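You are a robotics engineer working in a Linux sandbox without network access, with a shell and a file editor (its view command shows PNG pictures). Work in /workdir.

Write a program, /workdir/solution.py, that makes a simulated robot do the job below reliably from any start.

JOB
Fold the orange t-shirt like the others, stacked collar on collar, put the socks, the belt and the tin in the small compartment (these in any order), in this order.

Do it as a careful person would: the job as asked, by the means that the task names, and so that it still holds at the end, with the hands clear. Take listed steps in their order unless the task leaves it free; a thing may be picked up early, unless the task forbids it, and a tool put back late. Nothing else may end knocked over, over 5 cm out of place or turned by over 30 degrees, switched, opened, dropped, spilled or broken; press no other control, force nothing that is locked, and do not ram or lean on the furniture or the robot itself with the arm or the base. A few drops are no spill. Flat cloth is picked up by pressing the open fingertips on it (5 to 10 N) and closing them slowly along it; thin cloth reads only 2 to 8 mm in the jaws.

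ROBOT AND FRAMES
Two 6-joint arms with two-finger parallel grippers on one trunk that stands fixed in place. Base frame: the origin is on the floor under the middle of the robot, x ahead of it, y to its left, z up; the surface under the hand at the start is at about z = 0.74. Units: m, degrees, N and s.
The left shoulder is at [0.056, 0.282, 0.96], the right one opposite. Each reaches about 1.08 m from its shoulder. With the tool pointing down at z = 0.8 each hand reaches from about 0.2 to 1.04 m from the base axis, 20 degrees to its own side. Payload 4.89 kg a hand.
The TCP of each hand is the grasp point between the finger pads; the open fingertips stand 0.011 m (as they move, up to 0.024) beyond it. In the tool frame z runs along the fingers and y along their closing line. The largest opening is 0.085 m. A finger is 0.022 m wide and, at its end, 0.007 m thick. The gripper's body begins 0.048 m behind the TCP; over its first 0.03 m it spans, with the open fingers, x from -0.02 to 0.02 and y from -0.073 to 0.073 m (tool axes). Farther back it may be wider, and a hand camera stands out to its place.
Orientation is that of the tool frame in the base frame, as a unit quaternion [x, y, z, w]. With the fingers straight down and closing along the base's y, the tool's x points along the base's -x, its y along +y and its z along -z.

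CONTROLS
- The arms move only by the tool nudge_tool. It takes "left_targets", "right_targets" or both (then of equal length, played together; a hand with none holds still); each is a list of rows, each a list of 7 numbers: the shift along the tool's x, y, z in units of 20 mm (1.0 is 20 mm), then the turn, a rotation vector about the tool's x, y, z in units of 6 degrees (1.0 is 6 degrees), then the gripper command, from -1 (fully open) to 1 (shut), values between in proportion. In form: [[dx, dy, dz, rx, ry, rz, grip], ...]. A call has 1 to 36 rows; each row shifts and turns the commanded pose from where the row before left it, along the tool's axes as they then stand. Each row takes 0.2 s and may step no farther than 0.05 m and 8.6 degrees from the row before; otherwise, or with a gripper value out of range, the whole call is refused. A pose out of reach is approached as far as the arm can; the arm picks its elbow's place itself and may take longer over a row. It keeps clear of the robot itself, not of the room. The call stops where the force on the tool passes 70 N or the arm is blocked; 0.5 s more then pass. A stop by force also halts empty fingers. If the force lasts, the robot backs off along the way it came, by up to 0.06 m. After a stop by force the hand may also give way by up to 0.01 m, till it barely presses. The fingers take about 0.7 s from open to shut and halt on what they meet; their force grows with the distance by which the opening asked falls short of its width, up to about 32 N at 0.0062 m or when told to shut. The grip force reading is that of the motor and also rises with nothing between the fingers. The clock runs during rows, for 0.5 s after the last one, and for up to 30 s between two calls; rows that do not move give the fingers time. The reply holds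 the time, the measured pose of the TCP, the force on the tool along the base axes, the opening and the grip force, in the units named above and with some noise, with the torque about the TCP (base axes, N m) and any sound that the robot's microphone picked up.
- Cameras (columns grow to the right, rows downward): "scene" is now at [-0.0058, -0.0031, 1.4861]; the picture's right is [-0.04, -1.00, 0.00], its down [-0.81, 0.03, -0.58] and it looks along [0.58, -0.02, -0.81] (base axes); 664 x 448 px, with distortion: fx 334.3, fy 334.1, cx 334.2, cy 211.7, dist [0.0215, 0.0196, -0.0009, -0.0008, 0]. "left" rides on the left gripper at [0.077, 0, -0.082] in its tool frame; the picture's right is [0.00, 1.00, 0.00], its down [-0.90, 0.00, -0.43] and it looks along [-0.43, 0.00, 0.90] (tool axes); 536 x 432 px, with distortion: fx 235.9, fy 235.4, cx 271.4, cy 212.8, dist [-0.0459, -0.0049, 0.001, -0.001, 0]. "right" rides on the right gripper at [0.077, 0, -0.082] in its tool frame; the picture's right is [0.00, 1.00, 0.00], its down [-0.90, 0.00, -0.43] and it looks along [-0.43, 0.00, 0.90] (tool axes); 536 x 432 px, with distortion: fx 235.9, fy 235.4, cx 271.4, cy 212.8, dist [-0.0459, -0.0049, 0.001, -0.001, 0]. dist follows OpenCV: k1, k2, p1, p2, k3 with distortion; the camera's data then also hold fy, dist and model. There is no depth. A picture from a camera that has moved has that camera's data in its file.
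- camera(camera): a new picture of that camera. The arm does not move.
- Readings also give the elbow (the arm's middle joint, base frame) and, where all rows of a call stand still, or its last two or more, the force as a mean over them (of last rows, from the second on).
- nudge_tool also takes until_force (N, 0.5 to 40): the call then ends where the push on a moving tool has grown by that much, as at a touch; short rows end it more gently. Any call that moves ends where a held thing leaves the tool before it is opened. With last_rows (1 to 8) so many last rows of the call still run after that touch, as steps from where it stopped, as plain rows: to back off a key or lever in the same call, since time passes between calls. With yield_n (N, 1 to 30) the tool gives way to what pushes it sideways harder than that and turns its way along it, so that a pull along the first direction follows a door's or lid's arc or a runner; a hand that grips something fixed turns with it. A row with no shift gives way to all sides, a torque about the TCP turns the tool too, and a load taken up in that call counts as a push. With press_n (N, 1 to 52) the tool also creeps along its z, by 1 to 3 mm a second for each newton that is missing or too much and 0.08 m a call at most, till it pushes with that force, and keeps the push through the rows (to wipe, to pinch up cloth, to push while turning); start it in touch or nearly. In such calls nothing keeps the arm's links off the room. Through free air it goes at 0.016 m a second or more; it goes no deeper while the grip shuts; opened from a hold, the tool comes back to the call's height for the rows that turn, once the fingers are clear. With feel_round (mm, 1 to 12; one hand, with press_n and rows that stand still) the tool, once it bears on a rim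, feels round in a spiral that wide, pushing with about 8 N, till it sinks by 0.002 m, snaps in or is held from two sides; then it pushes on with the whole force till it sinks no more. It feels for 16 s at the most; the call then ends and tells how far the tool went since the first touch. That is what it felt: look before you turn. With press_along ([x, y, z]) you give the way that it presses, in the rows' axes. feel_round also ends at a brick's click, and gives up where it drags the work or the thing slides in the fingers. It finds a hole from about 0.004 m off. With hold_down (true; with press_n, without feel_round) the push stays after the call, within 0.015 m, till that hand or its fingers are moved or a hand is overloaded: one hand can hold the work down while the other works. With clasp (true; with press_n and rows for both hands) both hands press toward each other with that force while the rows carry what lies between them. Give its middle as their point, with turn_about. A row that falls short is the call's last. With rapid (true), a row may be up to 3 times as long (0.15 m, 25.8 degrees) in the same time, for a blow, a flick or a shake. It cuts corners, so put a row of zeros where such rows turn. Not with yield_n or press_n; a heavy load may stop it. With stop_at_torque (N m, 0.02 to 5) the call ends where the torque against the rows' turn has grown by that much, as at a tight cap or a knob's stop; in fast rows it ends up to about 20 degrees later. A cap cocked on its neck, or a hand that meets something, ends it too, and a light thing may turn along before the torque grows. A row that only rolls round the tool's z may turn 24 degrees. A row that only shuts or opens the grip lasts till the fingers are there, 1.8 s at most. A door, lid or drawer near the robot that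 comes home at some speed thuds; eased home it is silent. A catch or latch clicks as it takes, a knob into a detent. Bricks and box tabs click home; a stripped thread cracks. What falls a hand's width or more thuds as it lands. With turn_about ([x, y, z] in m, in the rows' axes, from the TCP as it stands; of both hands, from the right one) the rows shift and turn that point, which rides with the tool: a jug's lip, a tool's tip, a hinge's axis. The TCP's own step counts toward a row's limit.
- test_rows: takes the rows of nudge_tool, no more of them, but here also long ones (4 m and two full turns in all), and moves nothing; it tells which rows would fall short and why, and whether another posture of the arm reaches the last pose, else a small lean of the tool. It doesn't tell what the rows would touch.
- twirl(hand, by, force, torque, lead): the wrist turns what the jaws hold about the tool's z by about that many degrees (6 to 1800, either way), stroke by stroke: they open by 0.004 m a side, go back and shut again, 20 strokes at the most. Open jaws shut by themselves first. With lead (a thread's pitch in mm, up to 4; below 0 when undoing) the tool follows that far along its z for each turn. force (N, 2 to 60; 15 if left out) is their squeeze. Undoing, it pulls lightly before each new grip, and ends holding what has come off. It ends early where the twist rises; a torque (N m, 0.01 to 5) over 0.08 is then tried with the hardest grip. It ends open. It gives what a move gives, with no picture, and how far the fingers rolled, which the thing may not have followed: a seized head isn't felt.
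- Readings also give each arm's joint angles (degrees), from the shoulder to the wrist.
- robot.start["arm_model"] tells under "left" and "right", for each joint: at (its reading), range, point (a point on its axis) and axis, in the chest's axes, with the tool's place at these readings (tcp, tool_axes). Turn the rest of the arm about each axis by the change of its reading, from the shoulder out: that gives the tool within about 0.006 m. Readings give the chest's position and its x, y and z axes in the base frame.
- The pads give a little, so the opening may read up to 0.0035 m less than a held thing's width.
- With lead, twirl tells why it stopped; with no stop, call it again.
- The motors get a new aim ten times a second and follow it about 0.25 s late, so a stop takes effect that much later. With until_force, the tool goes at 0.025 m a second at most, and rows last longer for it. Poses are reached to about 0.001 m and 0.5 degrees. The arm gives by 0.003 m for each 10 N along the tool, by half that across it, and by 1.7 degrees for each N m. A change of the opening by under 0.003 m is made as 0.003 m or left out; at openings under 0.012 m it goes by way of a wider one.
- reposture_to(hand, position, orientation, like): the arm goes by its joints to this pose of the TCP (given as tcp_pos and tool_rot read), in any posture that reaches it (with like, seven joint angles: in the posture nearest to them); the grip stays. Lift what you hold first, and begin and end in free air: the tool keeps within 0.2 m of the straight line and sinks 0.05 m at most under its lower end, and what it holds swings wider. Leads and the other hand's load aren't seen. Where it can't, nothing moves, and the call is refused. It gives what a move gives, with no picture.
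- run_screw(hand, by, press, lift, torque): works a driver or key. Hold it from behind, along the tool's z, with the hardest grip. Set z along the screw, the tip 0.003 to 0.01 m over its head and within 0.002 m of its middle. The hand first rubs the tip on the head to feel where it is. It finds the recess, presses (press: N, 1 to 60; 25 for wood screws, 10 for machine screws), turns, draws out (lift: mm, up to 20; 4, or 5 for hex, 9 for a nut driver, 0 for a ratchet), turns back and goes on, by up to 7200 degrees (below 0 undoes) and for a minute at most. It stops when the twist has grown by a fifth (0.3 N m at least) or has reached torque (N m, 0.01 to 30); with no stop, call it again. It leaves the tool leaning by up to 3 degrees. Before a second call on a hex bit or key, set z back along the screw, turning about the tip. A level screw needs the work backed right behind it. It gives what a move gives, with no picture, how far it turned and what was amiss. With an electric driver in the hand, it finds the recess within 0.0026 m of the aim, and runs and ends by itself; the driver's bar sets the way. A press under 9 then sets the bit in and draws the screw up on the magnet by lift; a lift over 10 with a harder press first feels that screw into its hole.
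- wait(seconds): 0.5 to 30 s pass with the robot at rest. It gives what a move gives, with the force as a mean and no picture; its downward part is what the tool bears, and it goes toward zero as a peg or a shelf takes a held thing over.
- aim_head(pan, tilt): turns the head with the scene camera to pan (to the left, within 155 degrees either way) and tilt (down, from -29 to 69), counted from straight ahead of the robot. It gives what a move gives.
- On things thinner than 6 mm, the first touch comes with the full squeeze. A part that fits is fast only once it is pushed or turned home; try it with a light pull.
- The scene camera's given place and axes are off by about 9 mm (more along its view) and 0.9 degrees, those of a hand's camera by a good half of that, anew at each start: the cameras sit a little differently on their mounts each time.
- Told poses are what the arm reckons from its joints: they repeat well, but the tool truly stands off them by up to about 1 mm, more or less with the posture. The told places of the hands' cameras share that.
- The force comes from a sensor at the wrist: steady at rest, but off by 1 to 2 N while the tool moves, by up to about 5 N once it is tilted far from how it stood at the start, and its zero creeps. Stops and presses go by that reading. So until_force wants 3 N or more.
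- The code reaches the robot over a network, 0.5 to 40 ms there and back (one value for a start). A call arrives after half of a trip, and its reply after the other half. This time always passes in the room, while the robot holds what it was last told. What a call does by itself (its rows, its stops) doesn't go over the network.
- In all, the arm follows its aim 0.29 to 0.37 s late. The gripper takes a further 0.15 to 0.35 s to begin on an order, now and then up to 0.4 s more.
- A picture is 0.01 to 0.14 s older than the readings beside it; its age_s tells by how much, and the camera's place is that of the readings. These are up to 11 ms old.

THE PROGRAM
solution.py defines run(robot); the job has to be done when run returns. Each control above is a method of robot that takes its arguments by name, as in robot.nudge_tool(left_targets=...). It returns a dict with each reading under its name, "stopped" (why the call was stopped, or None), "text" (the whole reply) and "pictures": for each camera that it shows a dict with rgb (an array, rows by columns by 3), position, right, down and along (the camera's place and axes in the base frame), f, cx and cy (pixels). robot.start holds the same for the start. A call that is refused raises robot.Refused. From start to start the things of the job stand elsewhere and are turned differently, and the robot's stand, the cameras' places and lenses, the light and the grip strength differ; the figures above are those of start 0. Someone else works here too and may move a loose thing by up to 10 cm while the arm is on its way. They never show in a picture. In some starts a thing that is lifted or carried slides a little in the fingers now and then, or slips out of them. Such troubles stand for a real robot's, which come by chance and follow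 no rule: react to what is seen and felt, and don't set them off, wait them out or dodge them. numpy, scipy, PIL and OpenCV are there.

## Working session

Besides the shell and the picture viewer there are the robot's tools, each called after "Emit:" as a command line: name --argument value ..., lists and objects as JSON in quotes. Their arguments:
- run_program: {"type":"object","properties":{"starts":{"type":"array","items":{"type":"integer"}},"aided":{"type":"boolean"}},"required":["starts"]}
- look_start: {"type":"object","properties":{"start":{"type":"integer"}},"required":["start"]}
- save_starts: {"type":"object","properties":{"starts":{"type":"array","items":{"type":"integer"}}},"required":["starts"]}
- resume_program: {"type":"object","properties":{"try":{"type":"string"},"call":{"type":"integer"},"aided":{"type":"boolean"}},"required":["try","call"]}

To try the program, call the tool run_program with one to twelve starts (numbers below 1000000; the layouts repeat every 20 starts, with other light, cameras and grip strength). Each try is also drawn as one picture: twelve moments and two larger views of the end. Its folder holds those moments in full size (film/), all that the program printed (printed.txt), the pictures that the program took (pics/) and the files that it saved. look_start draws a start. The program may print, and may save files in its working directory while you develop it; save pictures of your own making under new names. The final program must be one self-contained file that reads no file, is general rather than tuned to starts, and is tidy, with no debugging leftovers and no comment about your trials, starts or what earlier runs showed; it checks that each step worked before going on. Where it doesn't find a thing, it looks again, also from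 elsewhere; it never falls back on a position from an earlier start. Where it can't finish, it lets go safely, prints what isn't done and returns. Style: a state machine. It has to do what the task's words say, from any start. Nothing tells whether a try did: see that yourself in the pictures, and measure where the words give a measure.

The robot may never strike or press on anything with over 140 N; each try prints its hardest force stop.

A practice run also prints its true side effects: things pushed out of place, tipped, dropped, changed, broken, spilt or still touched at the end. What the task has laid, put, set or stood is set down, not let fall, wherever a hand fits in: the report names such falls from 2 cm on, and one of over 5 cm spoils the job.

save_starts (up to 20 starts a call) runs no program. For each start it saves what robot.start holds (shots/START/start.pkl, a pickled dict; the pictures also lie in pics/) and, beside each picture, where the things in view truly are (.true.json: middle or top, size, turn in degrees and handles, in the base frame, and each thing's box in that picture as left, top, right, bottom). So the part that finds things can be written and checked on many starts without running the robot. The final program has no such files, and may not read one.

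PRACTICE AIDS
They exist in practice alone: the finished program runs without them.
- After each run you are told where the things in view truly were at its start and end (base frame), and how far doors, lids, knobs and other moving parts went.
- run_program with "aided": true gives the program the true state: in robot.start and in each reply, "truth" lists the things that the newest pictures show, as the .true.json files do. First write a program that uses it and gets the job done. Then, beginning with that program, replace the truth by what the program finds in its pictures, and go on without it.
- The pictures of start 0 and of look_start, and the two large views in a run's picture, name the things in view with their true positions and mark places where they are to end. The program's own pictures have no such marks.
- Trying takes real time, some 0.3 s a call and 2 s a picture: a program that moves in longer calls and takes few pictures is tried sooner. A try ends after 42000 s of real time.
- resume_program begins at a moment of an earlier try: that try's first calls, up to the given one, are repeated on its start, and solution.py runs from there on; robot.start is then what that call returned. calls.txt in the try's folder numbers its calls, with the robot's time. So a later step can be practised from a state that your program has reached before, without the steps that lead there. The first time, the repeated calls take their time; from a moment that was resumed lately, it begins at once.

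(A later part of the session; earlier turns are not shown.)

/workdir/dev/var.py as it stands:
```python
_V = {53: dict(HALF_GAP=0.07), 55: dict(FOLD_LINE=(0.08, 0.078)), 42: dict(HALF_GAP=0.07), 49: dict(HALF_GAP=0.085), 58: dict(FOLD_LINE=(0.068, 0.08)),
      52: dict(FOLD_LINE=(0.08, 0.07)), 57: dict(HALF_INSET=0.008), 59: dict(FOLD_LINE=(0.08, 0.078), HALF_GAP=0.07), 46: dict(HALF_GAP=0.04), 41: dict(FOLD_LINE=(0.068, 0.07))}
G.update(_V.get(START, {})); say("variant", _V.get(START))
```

Emit:
run_program --starts '[50,53,55,42,49,58,52,57,51,59,46,41]' --aided true

```text
start 50: the program ran to its end; ended at 206 s after 117 calls; force stops 0; side effects: none; picture: runs/012_start50/film.png
truly, at the start (base frame, m): orange t-shirt middle [0.434, 0.093, 0.774], its own corners (two of the hem, then the upper outer ends) [[0.354, 0.086, 0.742], [0.426, 0.097, 0.741], [0.483, -0.004, 0.741], [0.379, 0.169, 0.741]], the middle of its top edge [0.522, 0.07, 0.748], 19% lying open; socks middle [0.737, 0.274, 0.759], turned -180.0 degrees; small compartment top [0.55, 0.526, 0.744], turned -82.0 degrees; belt middle [0.663, 0.273, 0.756], turned -180.0 degrees; tin middle [0.589, 0.273, 0.754], turned -180.0 degrees; extras tray middle [0.663, 0.273, 0.744], turned -180.0 degrees; pressing basket middle [0.575, -0.264, 0.79], turned 17.0 degrees; folded t-shirt middle [0.378, 0.5, 0.775], turned -81.0 degrees; gift box middle [0.416, 0.506, 0.758], turned -82.0 degrees; folded t-shirt middle [0.382, 0.507, 0.754], turned -82.0 degrees
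truly, at the end (base frame, m): orange t-shirt middle [0.467, 0.241, 0.756], its own corners (two of the hem, then the upper outer ends) [[0.291, 0.266, 0.742], [0.286, 0.345, 0.744], [0.447, 0.123, 0.748], [0.591, 0.237, 0.749]], the middle of its top edge [0.655, 0.211, 0.746], 29% lying open; socks middle [0.738, 0.275, 0.759], turned 179.0 degrees; small compartment top [0.55, 0.526, 0.744], turned -82.0 degrees; belt middle [0.664, 0.276, 0.756], turned 179.0 degrees; tin middle [0.59, 0.278, 0.754], turned 179.0 degrees; pressing basket middle [0.575, -0.264, 0.79], turned 17.0 degrees; folded t-shirt middle [0.378, 0.5, 0.775], turned -81.0 degrees; folded t-shirt middle [0.382, 0.507, 0.754], turned -82.0 degrees; gift box middle [0.416, 0.506, 0.758], turned -82.0 degrees; extras tray middle [0.665, 0.276, 0.744], turned 179.0 degrees
Giving up at OPEN: the hands cannot get at the shirt.
Not done: the shirt is not folded and stacked; not in the small compartment: the socks; not in the small compartment: the belt; not in the small compartment: the tin.

start 53: the program ran to its end; ended at 352 s after 185 calls; force stops 0; side effects: none; picture: runs/012_start53/film.png
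truly, at the start (base frame, m): orange t-shirt middle [0.576, 0.026, 0.774], its own corners (two of the hem, then the upper outer ends) [[0.656, 0.034, 0.742], [0.584, 0.022, 0.741], [0.527, 0.123, 0.741], [0.631, -0.05, 0.741]], the middle of its top edge [0.489, 0.05, 0.748], 20% lying open; socks middle [0.736, 0.233, 0.759], turned 0.0 degrees; small compartment top [0.708, 0.478, 0.744], turned -81.0 degrees; belt middle [0.81, 0.233, 0.756], turned 0.0 degrees; tin middle [0.884, 0.232, 0.754], turned 0.0 degrees; folded t-shirt middle [0.537, 0.449, 0.775], turned -80.0 degrees; folded t-shirt middle [0.541, 0.456, 0.754], turned -82.0 degrees; gift box middle [0.575, 0.456, 0.758], turned -81.0 degrees; extras tray middle [0.81, 0.233, 0.744], turned 0.0 degrees
truly, at the end (base frame, m): orange t-shirt middle [0.482, 0.444, 0.798], its own corners (two of the hem, then the upper outer ends) [[0.554, 0.524, 0.795], [0.566, 0.44, 0.79], [0.535, 0.5, 0.799], [0.498, 0.501, 0.81]], the middle of its top edge [0.596, 0.457, 0.787], 27% lying open; socks middle [0.71, 0.478, 0.759], turned 8.0 degrees; small compartment top [0.708, 0.478, 0.744], turned -81.0 degrees; belt middle [0.72, 0.408, 0.756], turned 2.0 degrees; tin middle [0.699, 0.55, 0.754], turned 1.0 degrees; folded t-shirt middle [0.537, 0.449, 0.775], turned -80.0 degrees; folded t-shirt middle [0.541, 0.456, 0.754], turned -82.0 degrees; gift box middle [0.575, 0.456, 0.758], turned -81.0 degrees
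truly, parts that move: tagging gun trigger slides from 0 (shut) to 14 (open) mm: -0 at the start, -0 to -0 on the way, -0 at the end
Not done: the shirt does not lie square on the pile.

start 55: the program ran to its end; ended at 336 s after 187 calls; force stops 0; side effects: none; picture: runs/012_start55/film.png
truly, at the start (base frame, m): orange t-shirt middle [0.426, 0.076, 0.774], its own corners (two of the hem, then the upper outer ends) [[0.506, 0.084, 0.742], [0.434, 0.073, 0.741], [0.377, 0.174, 0.741], [0.481, 0.0, 0.741]], the middle of its top edge [0.339, 0.1, 0.748], 20% lying open; socks middle [0.737, 0.464, 0.759], turned -114.0 degrees; small compartment top [0.548, 0.527, 0.744], turned -82.0 degrees; belt middle [0.707, 0.396, 0.756], turned -114.0 degrees; tin middle [0.677, 0.329, 0.754], turned -114.0 degrees; folded t-shirt middle [0.376, 0.502, 0.775], turned -82.0 degrees; gift box middle [0.414, 0.508, 0.758], turned -82.0 degrees; folded t-shirt middle [0.38, 0.509, 0.754], turned -83.0 degrees; extras tray middle [0.707, 0.396, 0.744], turned -114.0 degrees; pressing basket middle [0.723, -0.287, 0.79], turned -13.0 degrees
truly, at the end (base frame, m): orange t-shirt middle [0.355, 0.504, 0.797], its own corners (two of the hem, then the upper outer ends) [[0.42, 0.564, 0.791], [0.431, 0.437, 0.797], [0.419, 0.541, 0.798], [0.416, 0.492, 0.789]], the middle of its top edge [0.475, 0.521, 0.787], 31% lying open; socks middle [0.55, 0.528, 0.759], turned -172.0 degrees; small compartment top [0.547, 0.526, 0.744], turned -82.0 degrees; belt middle [0.558, 0.457, 0.756], turned -119.0 degrees; tin middle [0.54, 0.599, 0.754], turned -112.0 degrees; folded t-shirt middle [0.375, 0.502, 0.775], turned -82.0 degrees; folded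 t-shirt middle [0.379, 0.509, 0.754], turned -83.0 degrees; gift box middle [0.413, 0.508, 0.758], turned -82.0 degrees; pressing basket middle [0.723, -0.287, 0.79], turned -13.0 degrees; extras tray middle [0.707, 0.396, 0.744], turned -114.0 degrees
truly, parts that move: tagging gun trigger slides from 0 (shut) to 14 (open) mm: -0 at the start, -0 to -0 on the way, -0 at the end
Done.

start 42: the program ran to its end; ended at 245 s after 130 calls; force stops 0; side effects: none; picture: runs/012_start42/film.png
truly, at the start (base frame, m): orange t-shirt middle [0.584, -0.057, 0.774], its own corners (two of the hem, then the upper outer ends) [[0.504, -0.065, 0.742], [0.576, -0.053, 0.741], [0.633, -0.154, 0.741], [0.529, 0.019, 0.741]], the middle of its top edge [0.671, -0.08, 0.748], 19% lying open; socks middle [0.835, 0.117, 0.759], turned 87.0 degrees; small compartment top [0.712, 0.336, 0.744], turned -80.0 degrees; belt middle [0.838, 0.191, 0.756], turned 87.0 degrees; tin middle [0.842, 0.264, 0.754], turned 87.0 degrees; folded t-shirt middle [0.541, 0.304, 0.775], turned -79.0 degrees; folded t-shirt middle [0.545, 0.311, 0.754], turned -80.0 degrees; gift box middle [0.579, 0.312, 0.758], turned -80.0 degrees; pressing basket middle [0.695, -0.357, 0.79], turned 16.0 degrees; extras tray middle [0.838, 0.191, 0.744], turned 87.0 degrees
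truly, at the end (base frame, m): orange t-shirt middle [0.577, -0.026, 0.747], its own corners (two of the hem, then the upper outer ends) [[0.365, 0.004, 0.75], [0.358, -0.14, 0.745], [0.702, -0.174, 0.76], [0.725, 0.0, 0.741]], the middle of its top edge [0.769, -0.022, 0.742], 68% lying open; socks middle [0.835, 0.117, 0.759], turned 87.0 degrees; small compartment top [0.712, 0.336, 0.744], turned -80.0 degrees; belt middle [0.838, 0.191, 0.756], turned 87.0 degrees; tin middle [0.842, 0.264, 0.754], turned 87.0 degrees; folded t-shirt middle [0.541, 0.304, 0.775], turned -79.0 degrees; folded t-shirt middle [0.545, 0.311, 0.754], turned -80.0 degrees; gift box middle [0.579, 0.312, 0.758], turned -80.0 degrees; pressing basket middle [0.695, -0.357, 0.79], turned 16.0 degrees
Giving up at OPEN: it took too many tries.
Not done: the shirt is not folded and stacked; not in the small compartment: the socks; not in the small compartment: the belt; not in the small compartment: the tin.

start 49: the program ran to its end; ended at 201 s after 102 calls; force stops 0; side effects: none; picture: runs/012_start49/film.png
truly, at the start (base frame, m): orange t-shirt middle [0.426, -0.024, 0.774], its own corners (two of the hem, then the upper outer ends) [[0.506, -0.016, 0.742], [0.434, -0.028, 0.741], [0.377, 0.073, 0.741], [0.481, -0.1, 0.741]], the middle of its top edge [0.339, 0.0, 0.748], 20% lying open; socks middle [0.673, 0.376, 0.759], turned -91.0 degrees; small compartment top [0.547, 0.284, 0.744], turned -87.0 degrees; belt middle [0.672, 0.302, 0.756], turned -91.0 degrees; tin middle [0.671, 0.228, 0.754], turned -91.0 degrees; pressing basket middle [0.675, -0.31, 0.79], turned -26.0 degrees; folded t-shirt middle [0.374, 0.275, 0.775], turned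 -87.0 degrees; gift box middle [0.412, 0.278, 0.758], turned -87.0 degrees; folded t-shirt middle [0.378, 0.278, 0.754], turned -88.0 degrees; extras tray middle [0.672, 0.302, 0.744], turned -91.0 degrees
truly, at the end (base frame, m): orange t-shirt middle [0.507, -0.043, 0.751], its own corners (two of the hem, then the upper outer ends) [[0.709, -0.025, 0.742], [0.48, 0.149, 0.742], [0.272, -0.144, 0.745], [0.631, -0.024, 0.786]], the middle of its top edge [0.521, -0.199, 0.742], 63% lying open; socks middle [0.673, 0.376, 0.759], turned -91.0 degrees; small compartment top [0.547, 0.284, 0.744], turned -87.0 degrees; belt middle [0.672, 0.302, 0.756], turned -91.0 degrees; tin middle [0.671, 0.228, 0.754], turned -91.0 degrees; folded t-shirt middle [0.374, 0.275, 0.775], turned -87.0 degrees; gift box middle [0.412, 0.278, 0.758], turned -87.0 degrees; folded t-shirt middle [0.378, 0.278, 0.754], turned -88.0 degrees; pressing basket middle [0.675, -0.31, 0.79], turned -26.0 degrees; extras tray middle [0.672, 0.302, 0.744], turned -91.0 degrees
Giving up at OPEN: it took too many tries.
Not done: the shirt is not folded and stacked; not in the small compartment: the socks; not in the small compartment: the belt; not in the small compartment: the tin.

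start 58: the program ran to its end; ended at 311 s after 157 calls; force stops 0; side effects: none; picture: runs/012_start58/film.png
truly, at the start (base frame, m): orange t-shirt middle [0.484, -0.007, 0.774], its own corners (two of the hem, then the upper outer ends) [[0.404, -0.014, 0.742], [0.476, -0.003, 0.741], [0.533, -0.104, 0.741], [0.429, 0.069, 0.741]], the middle of its top edge [0.571, -0.03, 0.748], 19% lying open; socks middle [0.724, 0.315, 0.759], turned -63.0 degrees; small compartment top [0.581, 0.258, 0.744], turned -89.0 degrees; belt middle [0.757, 0.249, 0.756], turned -63.0 degrees; tin middle [0.79, 0.182, 0.754], turned -63.0 degrees; pressing basket middle [0.62, -0.355, 0.79], turned -18.0 degrees; folded t-shirt middle [0.407, 0.254, 0.775], turned -89.0 degrees; gift box middle [0.445, 0.255, 0.758], turned -89.0 degrees; extras tray middle [0.757, 0.249, 0.744], turned -63.0 degrees; folded t-shirt middle [0.411, 0.255, 0.754], turned -90.0 degrees
truly, at the end (base frame, m): orange t-shirt middle [0.569, 0.042, 0.749], its own corners (two of the hem, then the upper outer ends) [[0.756, 0.108, 0.754], [0.78, 0.013, 0.755], [0.484, -0.125, 0.748], [0.483, -0.038, 0.757]], the middle of its top edge [0.386, 0.102, 0.742], 49% lying open; socks middle [0.724, 0.315, 0.759], turned -63.0 degrees; small compartment top [0.581, 0.258, 0.744], turned -89.0 degrees; belt middle [0.758, 0.249, 0.756], turned -63.0 degrees; tin middle [0.791, 0.183, 0.754], turned -63.0 degrees; folded t-shirt middle [0.407, 0.255, 0.775], turned -89.0 degrees; folded t-shirt middle [0.411, 0.256, 0.754], turned -90.0 degrees; gift box middle [0.445, 0.256, 0.758], turned -89.0 degrees; pressing basket middle [0.618, -0.359, 0.79], turned -17.0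 degrees
Giving up at OPEN: it took too many tries.
Not done: the shirt is not folded and stacked; not in the small compartment: the socks; not in the small compartment: the belt; not in the small compartment: the tin.

start 52: the program ran to its end; ended at 227 s after 113 calls; force stops 0; side effects: none; picture: runs/012_start52/film.png
truly, at the start (base frame, m): orange t-shirt middle [0.426, 0.026, 0.774], its own corners (two of the hem, then the upper outer ends) [[0.506, 0.034, 0.742], [0.434, 0.022, 0.741], [0.377, 0.123, 0.741], [0.481, -0.05, 0.741]], the middle of its top edge [0.339, 0.05, 0.748], 20% lying open; socks middle [0.678, 0.413, 0.759], turned -104.0 degrees; small compartment top [0.537, 0.368, 0.744], turned -91.0 degrees; belt middle [0.661, 0.341, 0.756], turned -104.0 degrees; tin middle [0.644, 0.269, 0.754], turned -104.0 degrees; extras tray middle [0.661, 0.341, 0.744], turned -104.0 degrees; folded t-shirt middle [0.364, 0.371, 0.775], turned -91.0 degrees; gift box middle [0.402, 0.371, 0.758], turned -91.0 degrees; folded t-shirt middle [0.366, 0.37, 0.754], turned -92.0 degrees; pressing basket middle [0.529, -0.315, 0.79], turned -15.0 degrees
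truly, at the end (base frame, m): orange t-shirt middle [0.531, 0.05, 0.746], its own corners (two of the hem, then the upper outer ends) [[0.569, 0.143, 0.741], [0.362, 0.142, 0.751], [0.336, -0.117, 0.749], [0.774, 0.042, 0.748]], the middle of its top edge [0.591, -0.123, 0.742], 80% lying open; socks middle [0.678, 0.413, 0.759], turned -104.0 degrees; small compartment top [0.537, 0.368, 0.744], turned -91.0 degrees; belt middle [0.661, 0.341, 0.756], turned -104.0 degrees; tin middle [0.644, 0.269, 0.754], turned -104.0 degrees; pressing basket middle [0.529, -0.315, 0.79], turned -15.0 degrees; folded t-shirt middle [0.364, 0.371, 0.775], turned -91.0 degrees; gift box middle [0.402, 0.371, 0.758], turned -91.0 degrees; folded t-shirt middle [0.366, 0.37, 0.754], turned -92.0 degrees; extras tray middle [0.661, 0.341, 0.744], turned -104.0 degrees
Giving up at OPEN: it took too many tries.
Not done: the shirt is not folded and stacked; not in the small compartment: the socks; not in the small compartment: the belt; not in the small compartment: the tin.

start 57: the program ran to its end; ended at 165 s after 91 calls; force stops 0; side effects: none; picture: runs/012_start57/film.png
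truly, at the start (base frame, m): orange t-shirt middle [0.526, -0.074, 0.774], its own corners (two of the hem, then the upper outer ends) [[0.606, -0.066, 0.742], [0.534, -0.078, 0.741], [0.477, 0.023, 0.741], [0.581, -0.15, 0.741]], the middle of its top edge [0.438, -0.05, 0.748], 20% lying open; socks middle [0.848, 0.244, 0.759], turned -125.0 degrees; small compartment top [0.644, 0.303, 0.744], turned -89.0 degrees; belt middle [0.807, 0.183, 0.756], turned -125.0 degrees; tin middle [0.764, 0.122, 0.754], turned -125.0 degrees; pressing basket middle [0.667, -0.37, 0.79], turned 8.0 degrees; folded t-shirt middle [0.471, 0.297, 0.775], turned -88.0 degrees; folded t-shirt middle [0.475, 0.299, 0.754], turned -89.0 degrees; gift box middle [0.509, 0.299, 0.758], turned -89.0 degrees
truly, at the end (base frame, m): orange t-shirt middle [0.514, 0.05, 0.751], its own corners (two of the hem, then the upper outer ends) [[0.754, 0.077, 0.742], [0.663, 0.012, 0.742], [0.418, 0.096, 0.741], [0.491, -0.122, 0.743]], the middle of its top edge [0.352, 0.078, 0.742], 48% lying open; socks middle [0.848, 0.244, 0.759], turned -125.0 degrees; small compartment top [0.644, 0.303, 0.744], turned -89.0 degrees; belt middle [0.807, 0.183, 0.756], turned -125.0 degrees; tin middle [0.764, 0.122, 0.754], turned -125.0 degrees; folded t-shirt middle [0.471, 0.297, 0.775], turned -88.0 degrees; folded t-shirt middle [0.475, 0.299, 0.754], turned -89.0 degrees; gift box middle [0.509, 0.299, 0.758], turned -89.0 degrees; pressing basket middle [0.667, -0.37, 0.79], turned 8.0 degrees
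Giving up at OPEN: it took too many tries.
Not done: the shirt is not folded and stacked; not in the small compartment: the socks; not in the small compartment: the belt; not in the small compartment: the tin.

start 51: the program ran to its end; ended at 177 s after 91 calls; force stops 0; side effects: none; picture: runs/012_start51/film.png
truly, at the start (base frame, m): orange t-shirt middle [0.584, -0.057, 0.774], its own corners (two of the hem, then the upper outer ends) [[0.504, -0.065, 0.742], [0.576, -0.053, 0.741], [0.633, -0.154, 0.741], [0.529, 0.019, 0.741]], the middle of its top edge [0.671, -0.08, 0.748], 19% lying open; socks middle [0.85, 0.373, 0.759], turned -104.0 degrees; small compartment top [0.706, 0.284, 0.744], turned -92.0 degrees; belt middle [0.834, 0.301, 0.756], turned -104.0 degrees; tin middle [0.816, 0.229, 0.754], turned -104.0 degrees; folded t-shirt middle [0.532, 0.288, 0.775], turned -91.0 degrees; folded t-shirt middle [0.534, 0.288, 0.754], turned -92.0 degrees; gift box middle [0.57, 0.288, 0.758], turned -92.0 degrees; pressing basket middle [0.801, -0.391, 0.79], turned -12.0 degrees
truly, at the end (base frame, m): orange t-shirt middle [0.573, 0.079, 0.75], its own corners (two of the hem, then the upper outer ends) [[0.706, -0.057, 0.742], [0.803, 0.144, 0.742], [0.594, -0.044, 0.741], [0.37, 0.059, 0.742]], the middle of its top edge [0.407, 0.125, 0.741], 44% lying open; socks middle [0.85, 0.373, 0.759], turned -104.0 degrees; small compartment top [0.706, 0.284, 0.744], turned -92.0 degrees; belt middle [0.834, 0.301, 0.756], turned -104.0 degrees; tin middle [0.816, 0.229, 0.754], turned -104.0 degrees; folded t-shirt middle [0.532, 0.288, 0.775], turned -91.0 degrees; folded t-shirt middle [0.534, 0.288,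 0.754], turned -92.0 degrees; gift box middle [0.57, 0.288, 0.758], turned -92.0 degrees
Giving up at OPEN: it took too many tries.
Not done: the shirt is not folded and stacked; not in the small compartment: the socks; not in the small compartment: the belt; not in the small compartment: the tin.

start 59: the program ran to its end; ended at 203 s after 115 calls; force stops 0; side effects: none; picture: runs/012_start59/film.png
truly, at the start (base frame, m): orange t-shirt middle [0.476, -0.074, 0.774], its own corners (two of the hem, then the upper outer ends) [[0.556, -0.066, 0.742], [0.484, -0.078, 0.741], [0.427, 0.023, 0.741], [0.531, -0.15, 0.741]], the middle of its top edge [0.388, -0.05, 0.748], 20% lying open; socks middle [0.71, 0.325, 0.759], turned -92.0 degrees; small compartment top [0.601, 0.313, 0.744], turned -94.0 degrees; belt middle [0.708, 0.251, 0.756], turned -92.0 degrees; tin middle [0.705, 0.177, 0.754], turned -92.0 degrees; pressing basket middle [0.603, -0.385, 0.79], turned 3.0 degrees; folded t-shirt middle [0.427, 0.323, 0.775], turned -93.0 degrees; gift box middle [0.465, 0.321, 0.758], turned -94.0 degrees; folded t-shirt middle [0.429, 0.321, 0.754], turned -94.0 degrees; extras tray middle [0.708, 0.251, 0.744], turned -92.0 degrees
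truly, at the end (base frame, m): orange t-shirt middle [0.404, 0.321, 0.8], its own corners (two of the hem, then the upper outer ends) [[0.477, 0.336, 0.789], [0.467, 0.28, 0.795], [0.485, 0.345, 0.795], [0.465, 0.304, 0.792]], the middle of its top edge [0.523, 0.316, 0.787], 30% lying open; socks middle [0.602, 0.314, 0.759], turned -4.0 degrees; small compartment top [0.601, 0.313, 0.744], turned -94.0 degrees; belt middle [0.596, 0.242, 0.756], turned -60.0 degrees; tin middle [0.605, 0.387, 0.754], turned -92.0 degrees; folded t-shirt middle [0.427, 0.323, 0.775], turned -93.0 degrees; folded t-shirt middle [0.429, 0.321, 0.754], turned -94.0 degrees; gift box middle [0.465, 0.321, 0.758], turned -94.0 degrees; pressing basket middle [0.603, -0.385, 0.79], turned 3.0 degrees; extras tray middle [0.708, 0.251, 0.744], turned -92.0 degrees
Done.

start 46: the program ran to its end; ended at 186 s after 102 calls; force stops 0; side effects: none; picture: runs/012_start46/film.png
truly, at the start (base frame, m): orange t-shirt middle [0.434, -0.007, 0.774], its own corners (two of the hem, then the upper outer ends) [[0.354, -0.014, 0.742], [0.426, -0.003, 0.741], [0.483, -0.104, 0.741], [0.379, 0.069, 0.741]], the middle of its top edge [0.521, -0.03, 0.748], 19% lying open; socks middle [0.671, 0.373, 0.759], turned -85.0 degrees; small compartment top [0.562, 0.308, 0.744], turned -91.0 degrees; belt middle [0.678, 0.299, 0.756], turned -85.0 degrees; tin middle [0.683, 0.225, 0.754], turned -85.0 degrees; pressing basket middle [0.679, -0.334, 0.79], turned 23.0 degrees; extras tray middle [0.677, 0.299, 0.744], turned -85.0 degrees; gift box middle [0.427, 0.31, 0.758], turned -91.0 degrees; folded t-shirt middle [0.389, 0.31, 0.775], turned -90.0 degrees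; folded t-shirt middle [0.391, 0.31, 0.754], turned -91.0 degrees
truly, at the end (base frame, m): orange t-shirt middle [0.402, 0.067, 0.751], its own corners (two of the hem, then the upper outer ends) [[0.502, -0.082, 0.746], [0.643, 0.145, 0.742], [0.344, 0.073, 0.741], [0.234, 0.137, 0.741]], the middle of its top edge [0.255, 0.022, 0.746], 50% lying open; socks middle [0.671, 0.373, 0.759], turned -85.0 degrees; small compartment top [0.562, 0.308, 0.744], turned -91.0 degrees; belt middle [0.678, 0.299, 0.756], turned -85.0 degrees; tin middle [0.683, 0.225, 0.754], turned -85.0 degrees; folded t-shirt middle [0.389, 0.31, 0.775], turned -90.0 degrees; folded t-shirt middle [0.391, 0.31, 0.754], turned -91.0 degrees; gift box middle [0.427, 0.31, 0.758], turned -91.0 degrees; pressing basket middle [0.679, -0.334, 0.79], turned 23.0 degrees; extras tray middle [0.677, 0.299, 0.744], turned -85.0 degrees
Giving up at OPEN: it took too many tries.
Not done: the shirt is not folded and stacked; not in the small compartment: the socks; not in the small compartment: the belt; not in the small compartment: the tin.

start 41: the program ran to its end; ended at 187 s after 91 calls; force stops 0; side effects: none; picture: runs/012_start41/film.png
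truly, at the start (base frame, m): orange t-shirt middle [0.576, 0.026, 0.774], its own corners (two of the hem, then the upper outer ends) [[0.656, 0.034, 0.742], [0.584, 0.022, 0.741], [0.527, 0.123, 0.741], [0.631, -0.05, 0.741]], the middle of its top edge [0.489, 0.05, 0.748], 20% lying open; socks middle [0.84, 0.276, 0.759], turned 93.0 degrees; small compartment top [0.701, 0.279, 0.744], turned -102.0 degrees; belt middle [0.836, 0.35, 0.756], turned 93.0 degrees; tin middle [0.833, 0.424, 0.754], turned 93.0 degrees; folded t-shirt middle [0.531, 0.314, 0.775], turned -101.0 degrees; gift box middle [0.569, 0.307, 0.758], turned -102.0 degrees; folded t-shirt middle [0.532, 0.308, 0.754], turned -102.0 degrees; extras tray middle [0.836, 0.35, 0.744], turned 93.0 degrees
truly, at the end (base frame, m): orange t-shirt middle [0.614, 0.047, 0.747], its own corners (two of the hem, then the upper outer ends) [[0.478, -0.087, 0.742], [0.376, 0.063, 0.742], [0.626, -0.111, 0.751], [0.824, 0.006, 0.744]], the middle of its top edge [0.797, 0.082, 0.746], 55% lying open; socks middle [0.84, 0.276, 0.759], turned 93.0 degrees; small compartment top [0.701, 0.279, 0.744], turned -102.0 degrees; belt middle [0.836, 0.35, 0.756], turned 93.0 degrees; tin middle [0.833, 0.424, 0.754], turned 93.0 degrees; folded t-shirt middle [0.531, 0.314, 0.775], turned -101.0 degrees; folded t-shirt middle [0.532, 0.308, 0.754], turned -102.0 degrees; gift box middle [0.569, 0.307, 0.758], turned -102.0 degrees
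Giving up at OPEN: it took too many tries.
Not done: the shirt is not folded and stacked; not in the small compartment: the socks; not in the small compartment: the belt; not in the small compartment: the tin.
```

```bash
cd /workdir/dev; cat > seq.sh <<'E'
#!/bin/bash
r=$1; shift
for s in "$@"; do echo -n "$s: "; grep "== STATE\|!!" /workdir/runs/${r}_start$s/log.txt | sed 's/== STATE //; s/!! TROUBLE /!/; s/check_side/cs/; s/fold_side/FOLD/; s/inspect/i/; s/check_items/ci/' | cut -c1-24 | tr '\n' ' '; echo; done
E
chmod +x seq.sh; ./seq.sh 012 50 53 55 42 49 58 52 57 51 59 46 41; python3 v3.py 012 check_side 0.27 50 53 55 42 49 58 52 57 51 59 46 41
```

```text
50: survey open i spread i FOLD cs open i spread !the hands cannot get at i open i spread i open i finish 
53: survey open i spread i FOLD cs spread i open i open i spread i spread i FOLD cs FOLD cs stack check_stack ci fetch ci fetch ci fetch ci finish 
55: survey open i spread i FOLD cs FOLD cs open i open i open i spread i FOLD cs FOLD cs stack check_stack ci fetch ci fetch ci fetch ci finish 
42: survey open i spread i FOLD cs open i open i open i spread i spread i FOLD cs finish 
49: survey open i spread i FOLD cs open i spread i open i open i finish 
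58: survey open i spread i FOLD cs spread i open i open i spread i FOLD cs spread i spread i FOLD cs open i finish 
52: survey open i spread i spread i FOLD cs open i open i open i spread i finish 
57: survey open i spread i FOLD cs open i open i open i finish 
51: survey open i spread i FOLD cs open i open i open i finish 
59: survey open i spread i FOLD cs FOLD cs stack check_stack ci fetch ci fetch ci fetch ci finish 
46: survey open i spread i FOLD cs FOLD cs open i open i open i finish 
41: survey open i spread i FOLD cs open i open i open i finish 
```

View /tmp/a.png

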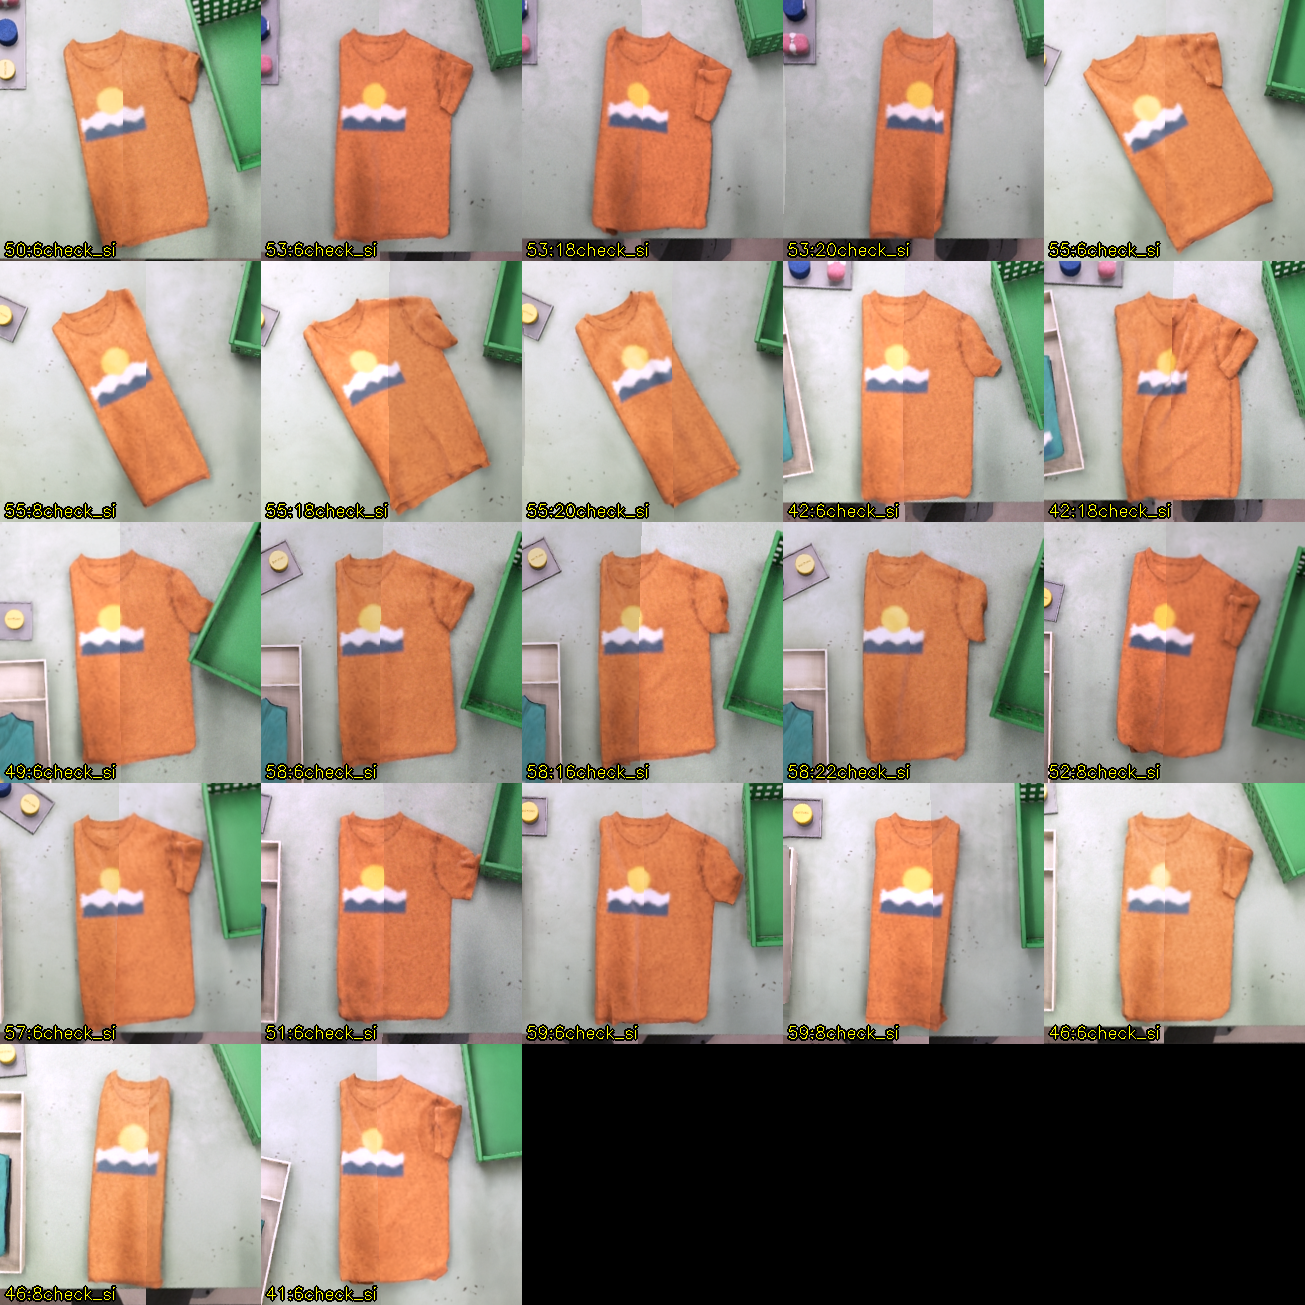

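```bash
cd /workdir/dev; ls; wc -l arm.py eye.py things.py cloth.py body.py moves.py job.py dev.py var.py
```

```text
arm.py
base.py
body.py
bot2.py
cloth.py
common.py
dev.py
e1.py
e2.py
e3.py
e4.py
e5.py
e6.py
e7.py
eye.py
fake.py
fake2.py
job.py
lay.py
lib.py
mk.sh
mkd.sh
moves.py
room.py
seq.sh
t10.py
t11.py
t12.py
t13.py
t14.py
t15.py
t16.py
t17.py
t18.py
t19.py
t4.py
t5.py
t6.py
t7.py
t8.py
t9.py
things.py
util.py
v1.py
v2.py
v3.py
var.py
  161 arm.py
  197 eye.py
  235 things.py
  178 cloth.py
  142 body.py
  229 moves.py
  329 job.py
   69 dev.py
    3 var.py
 1543 total
```

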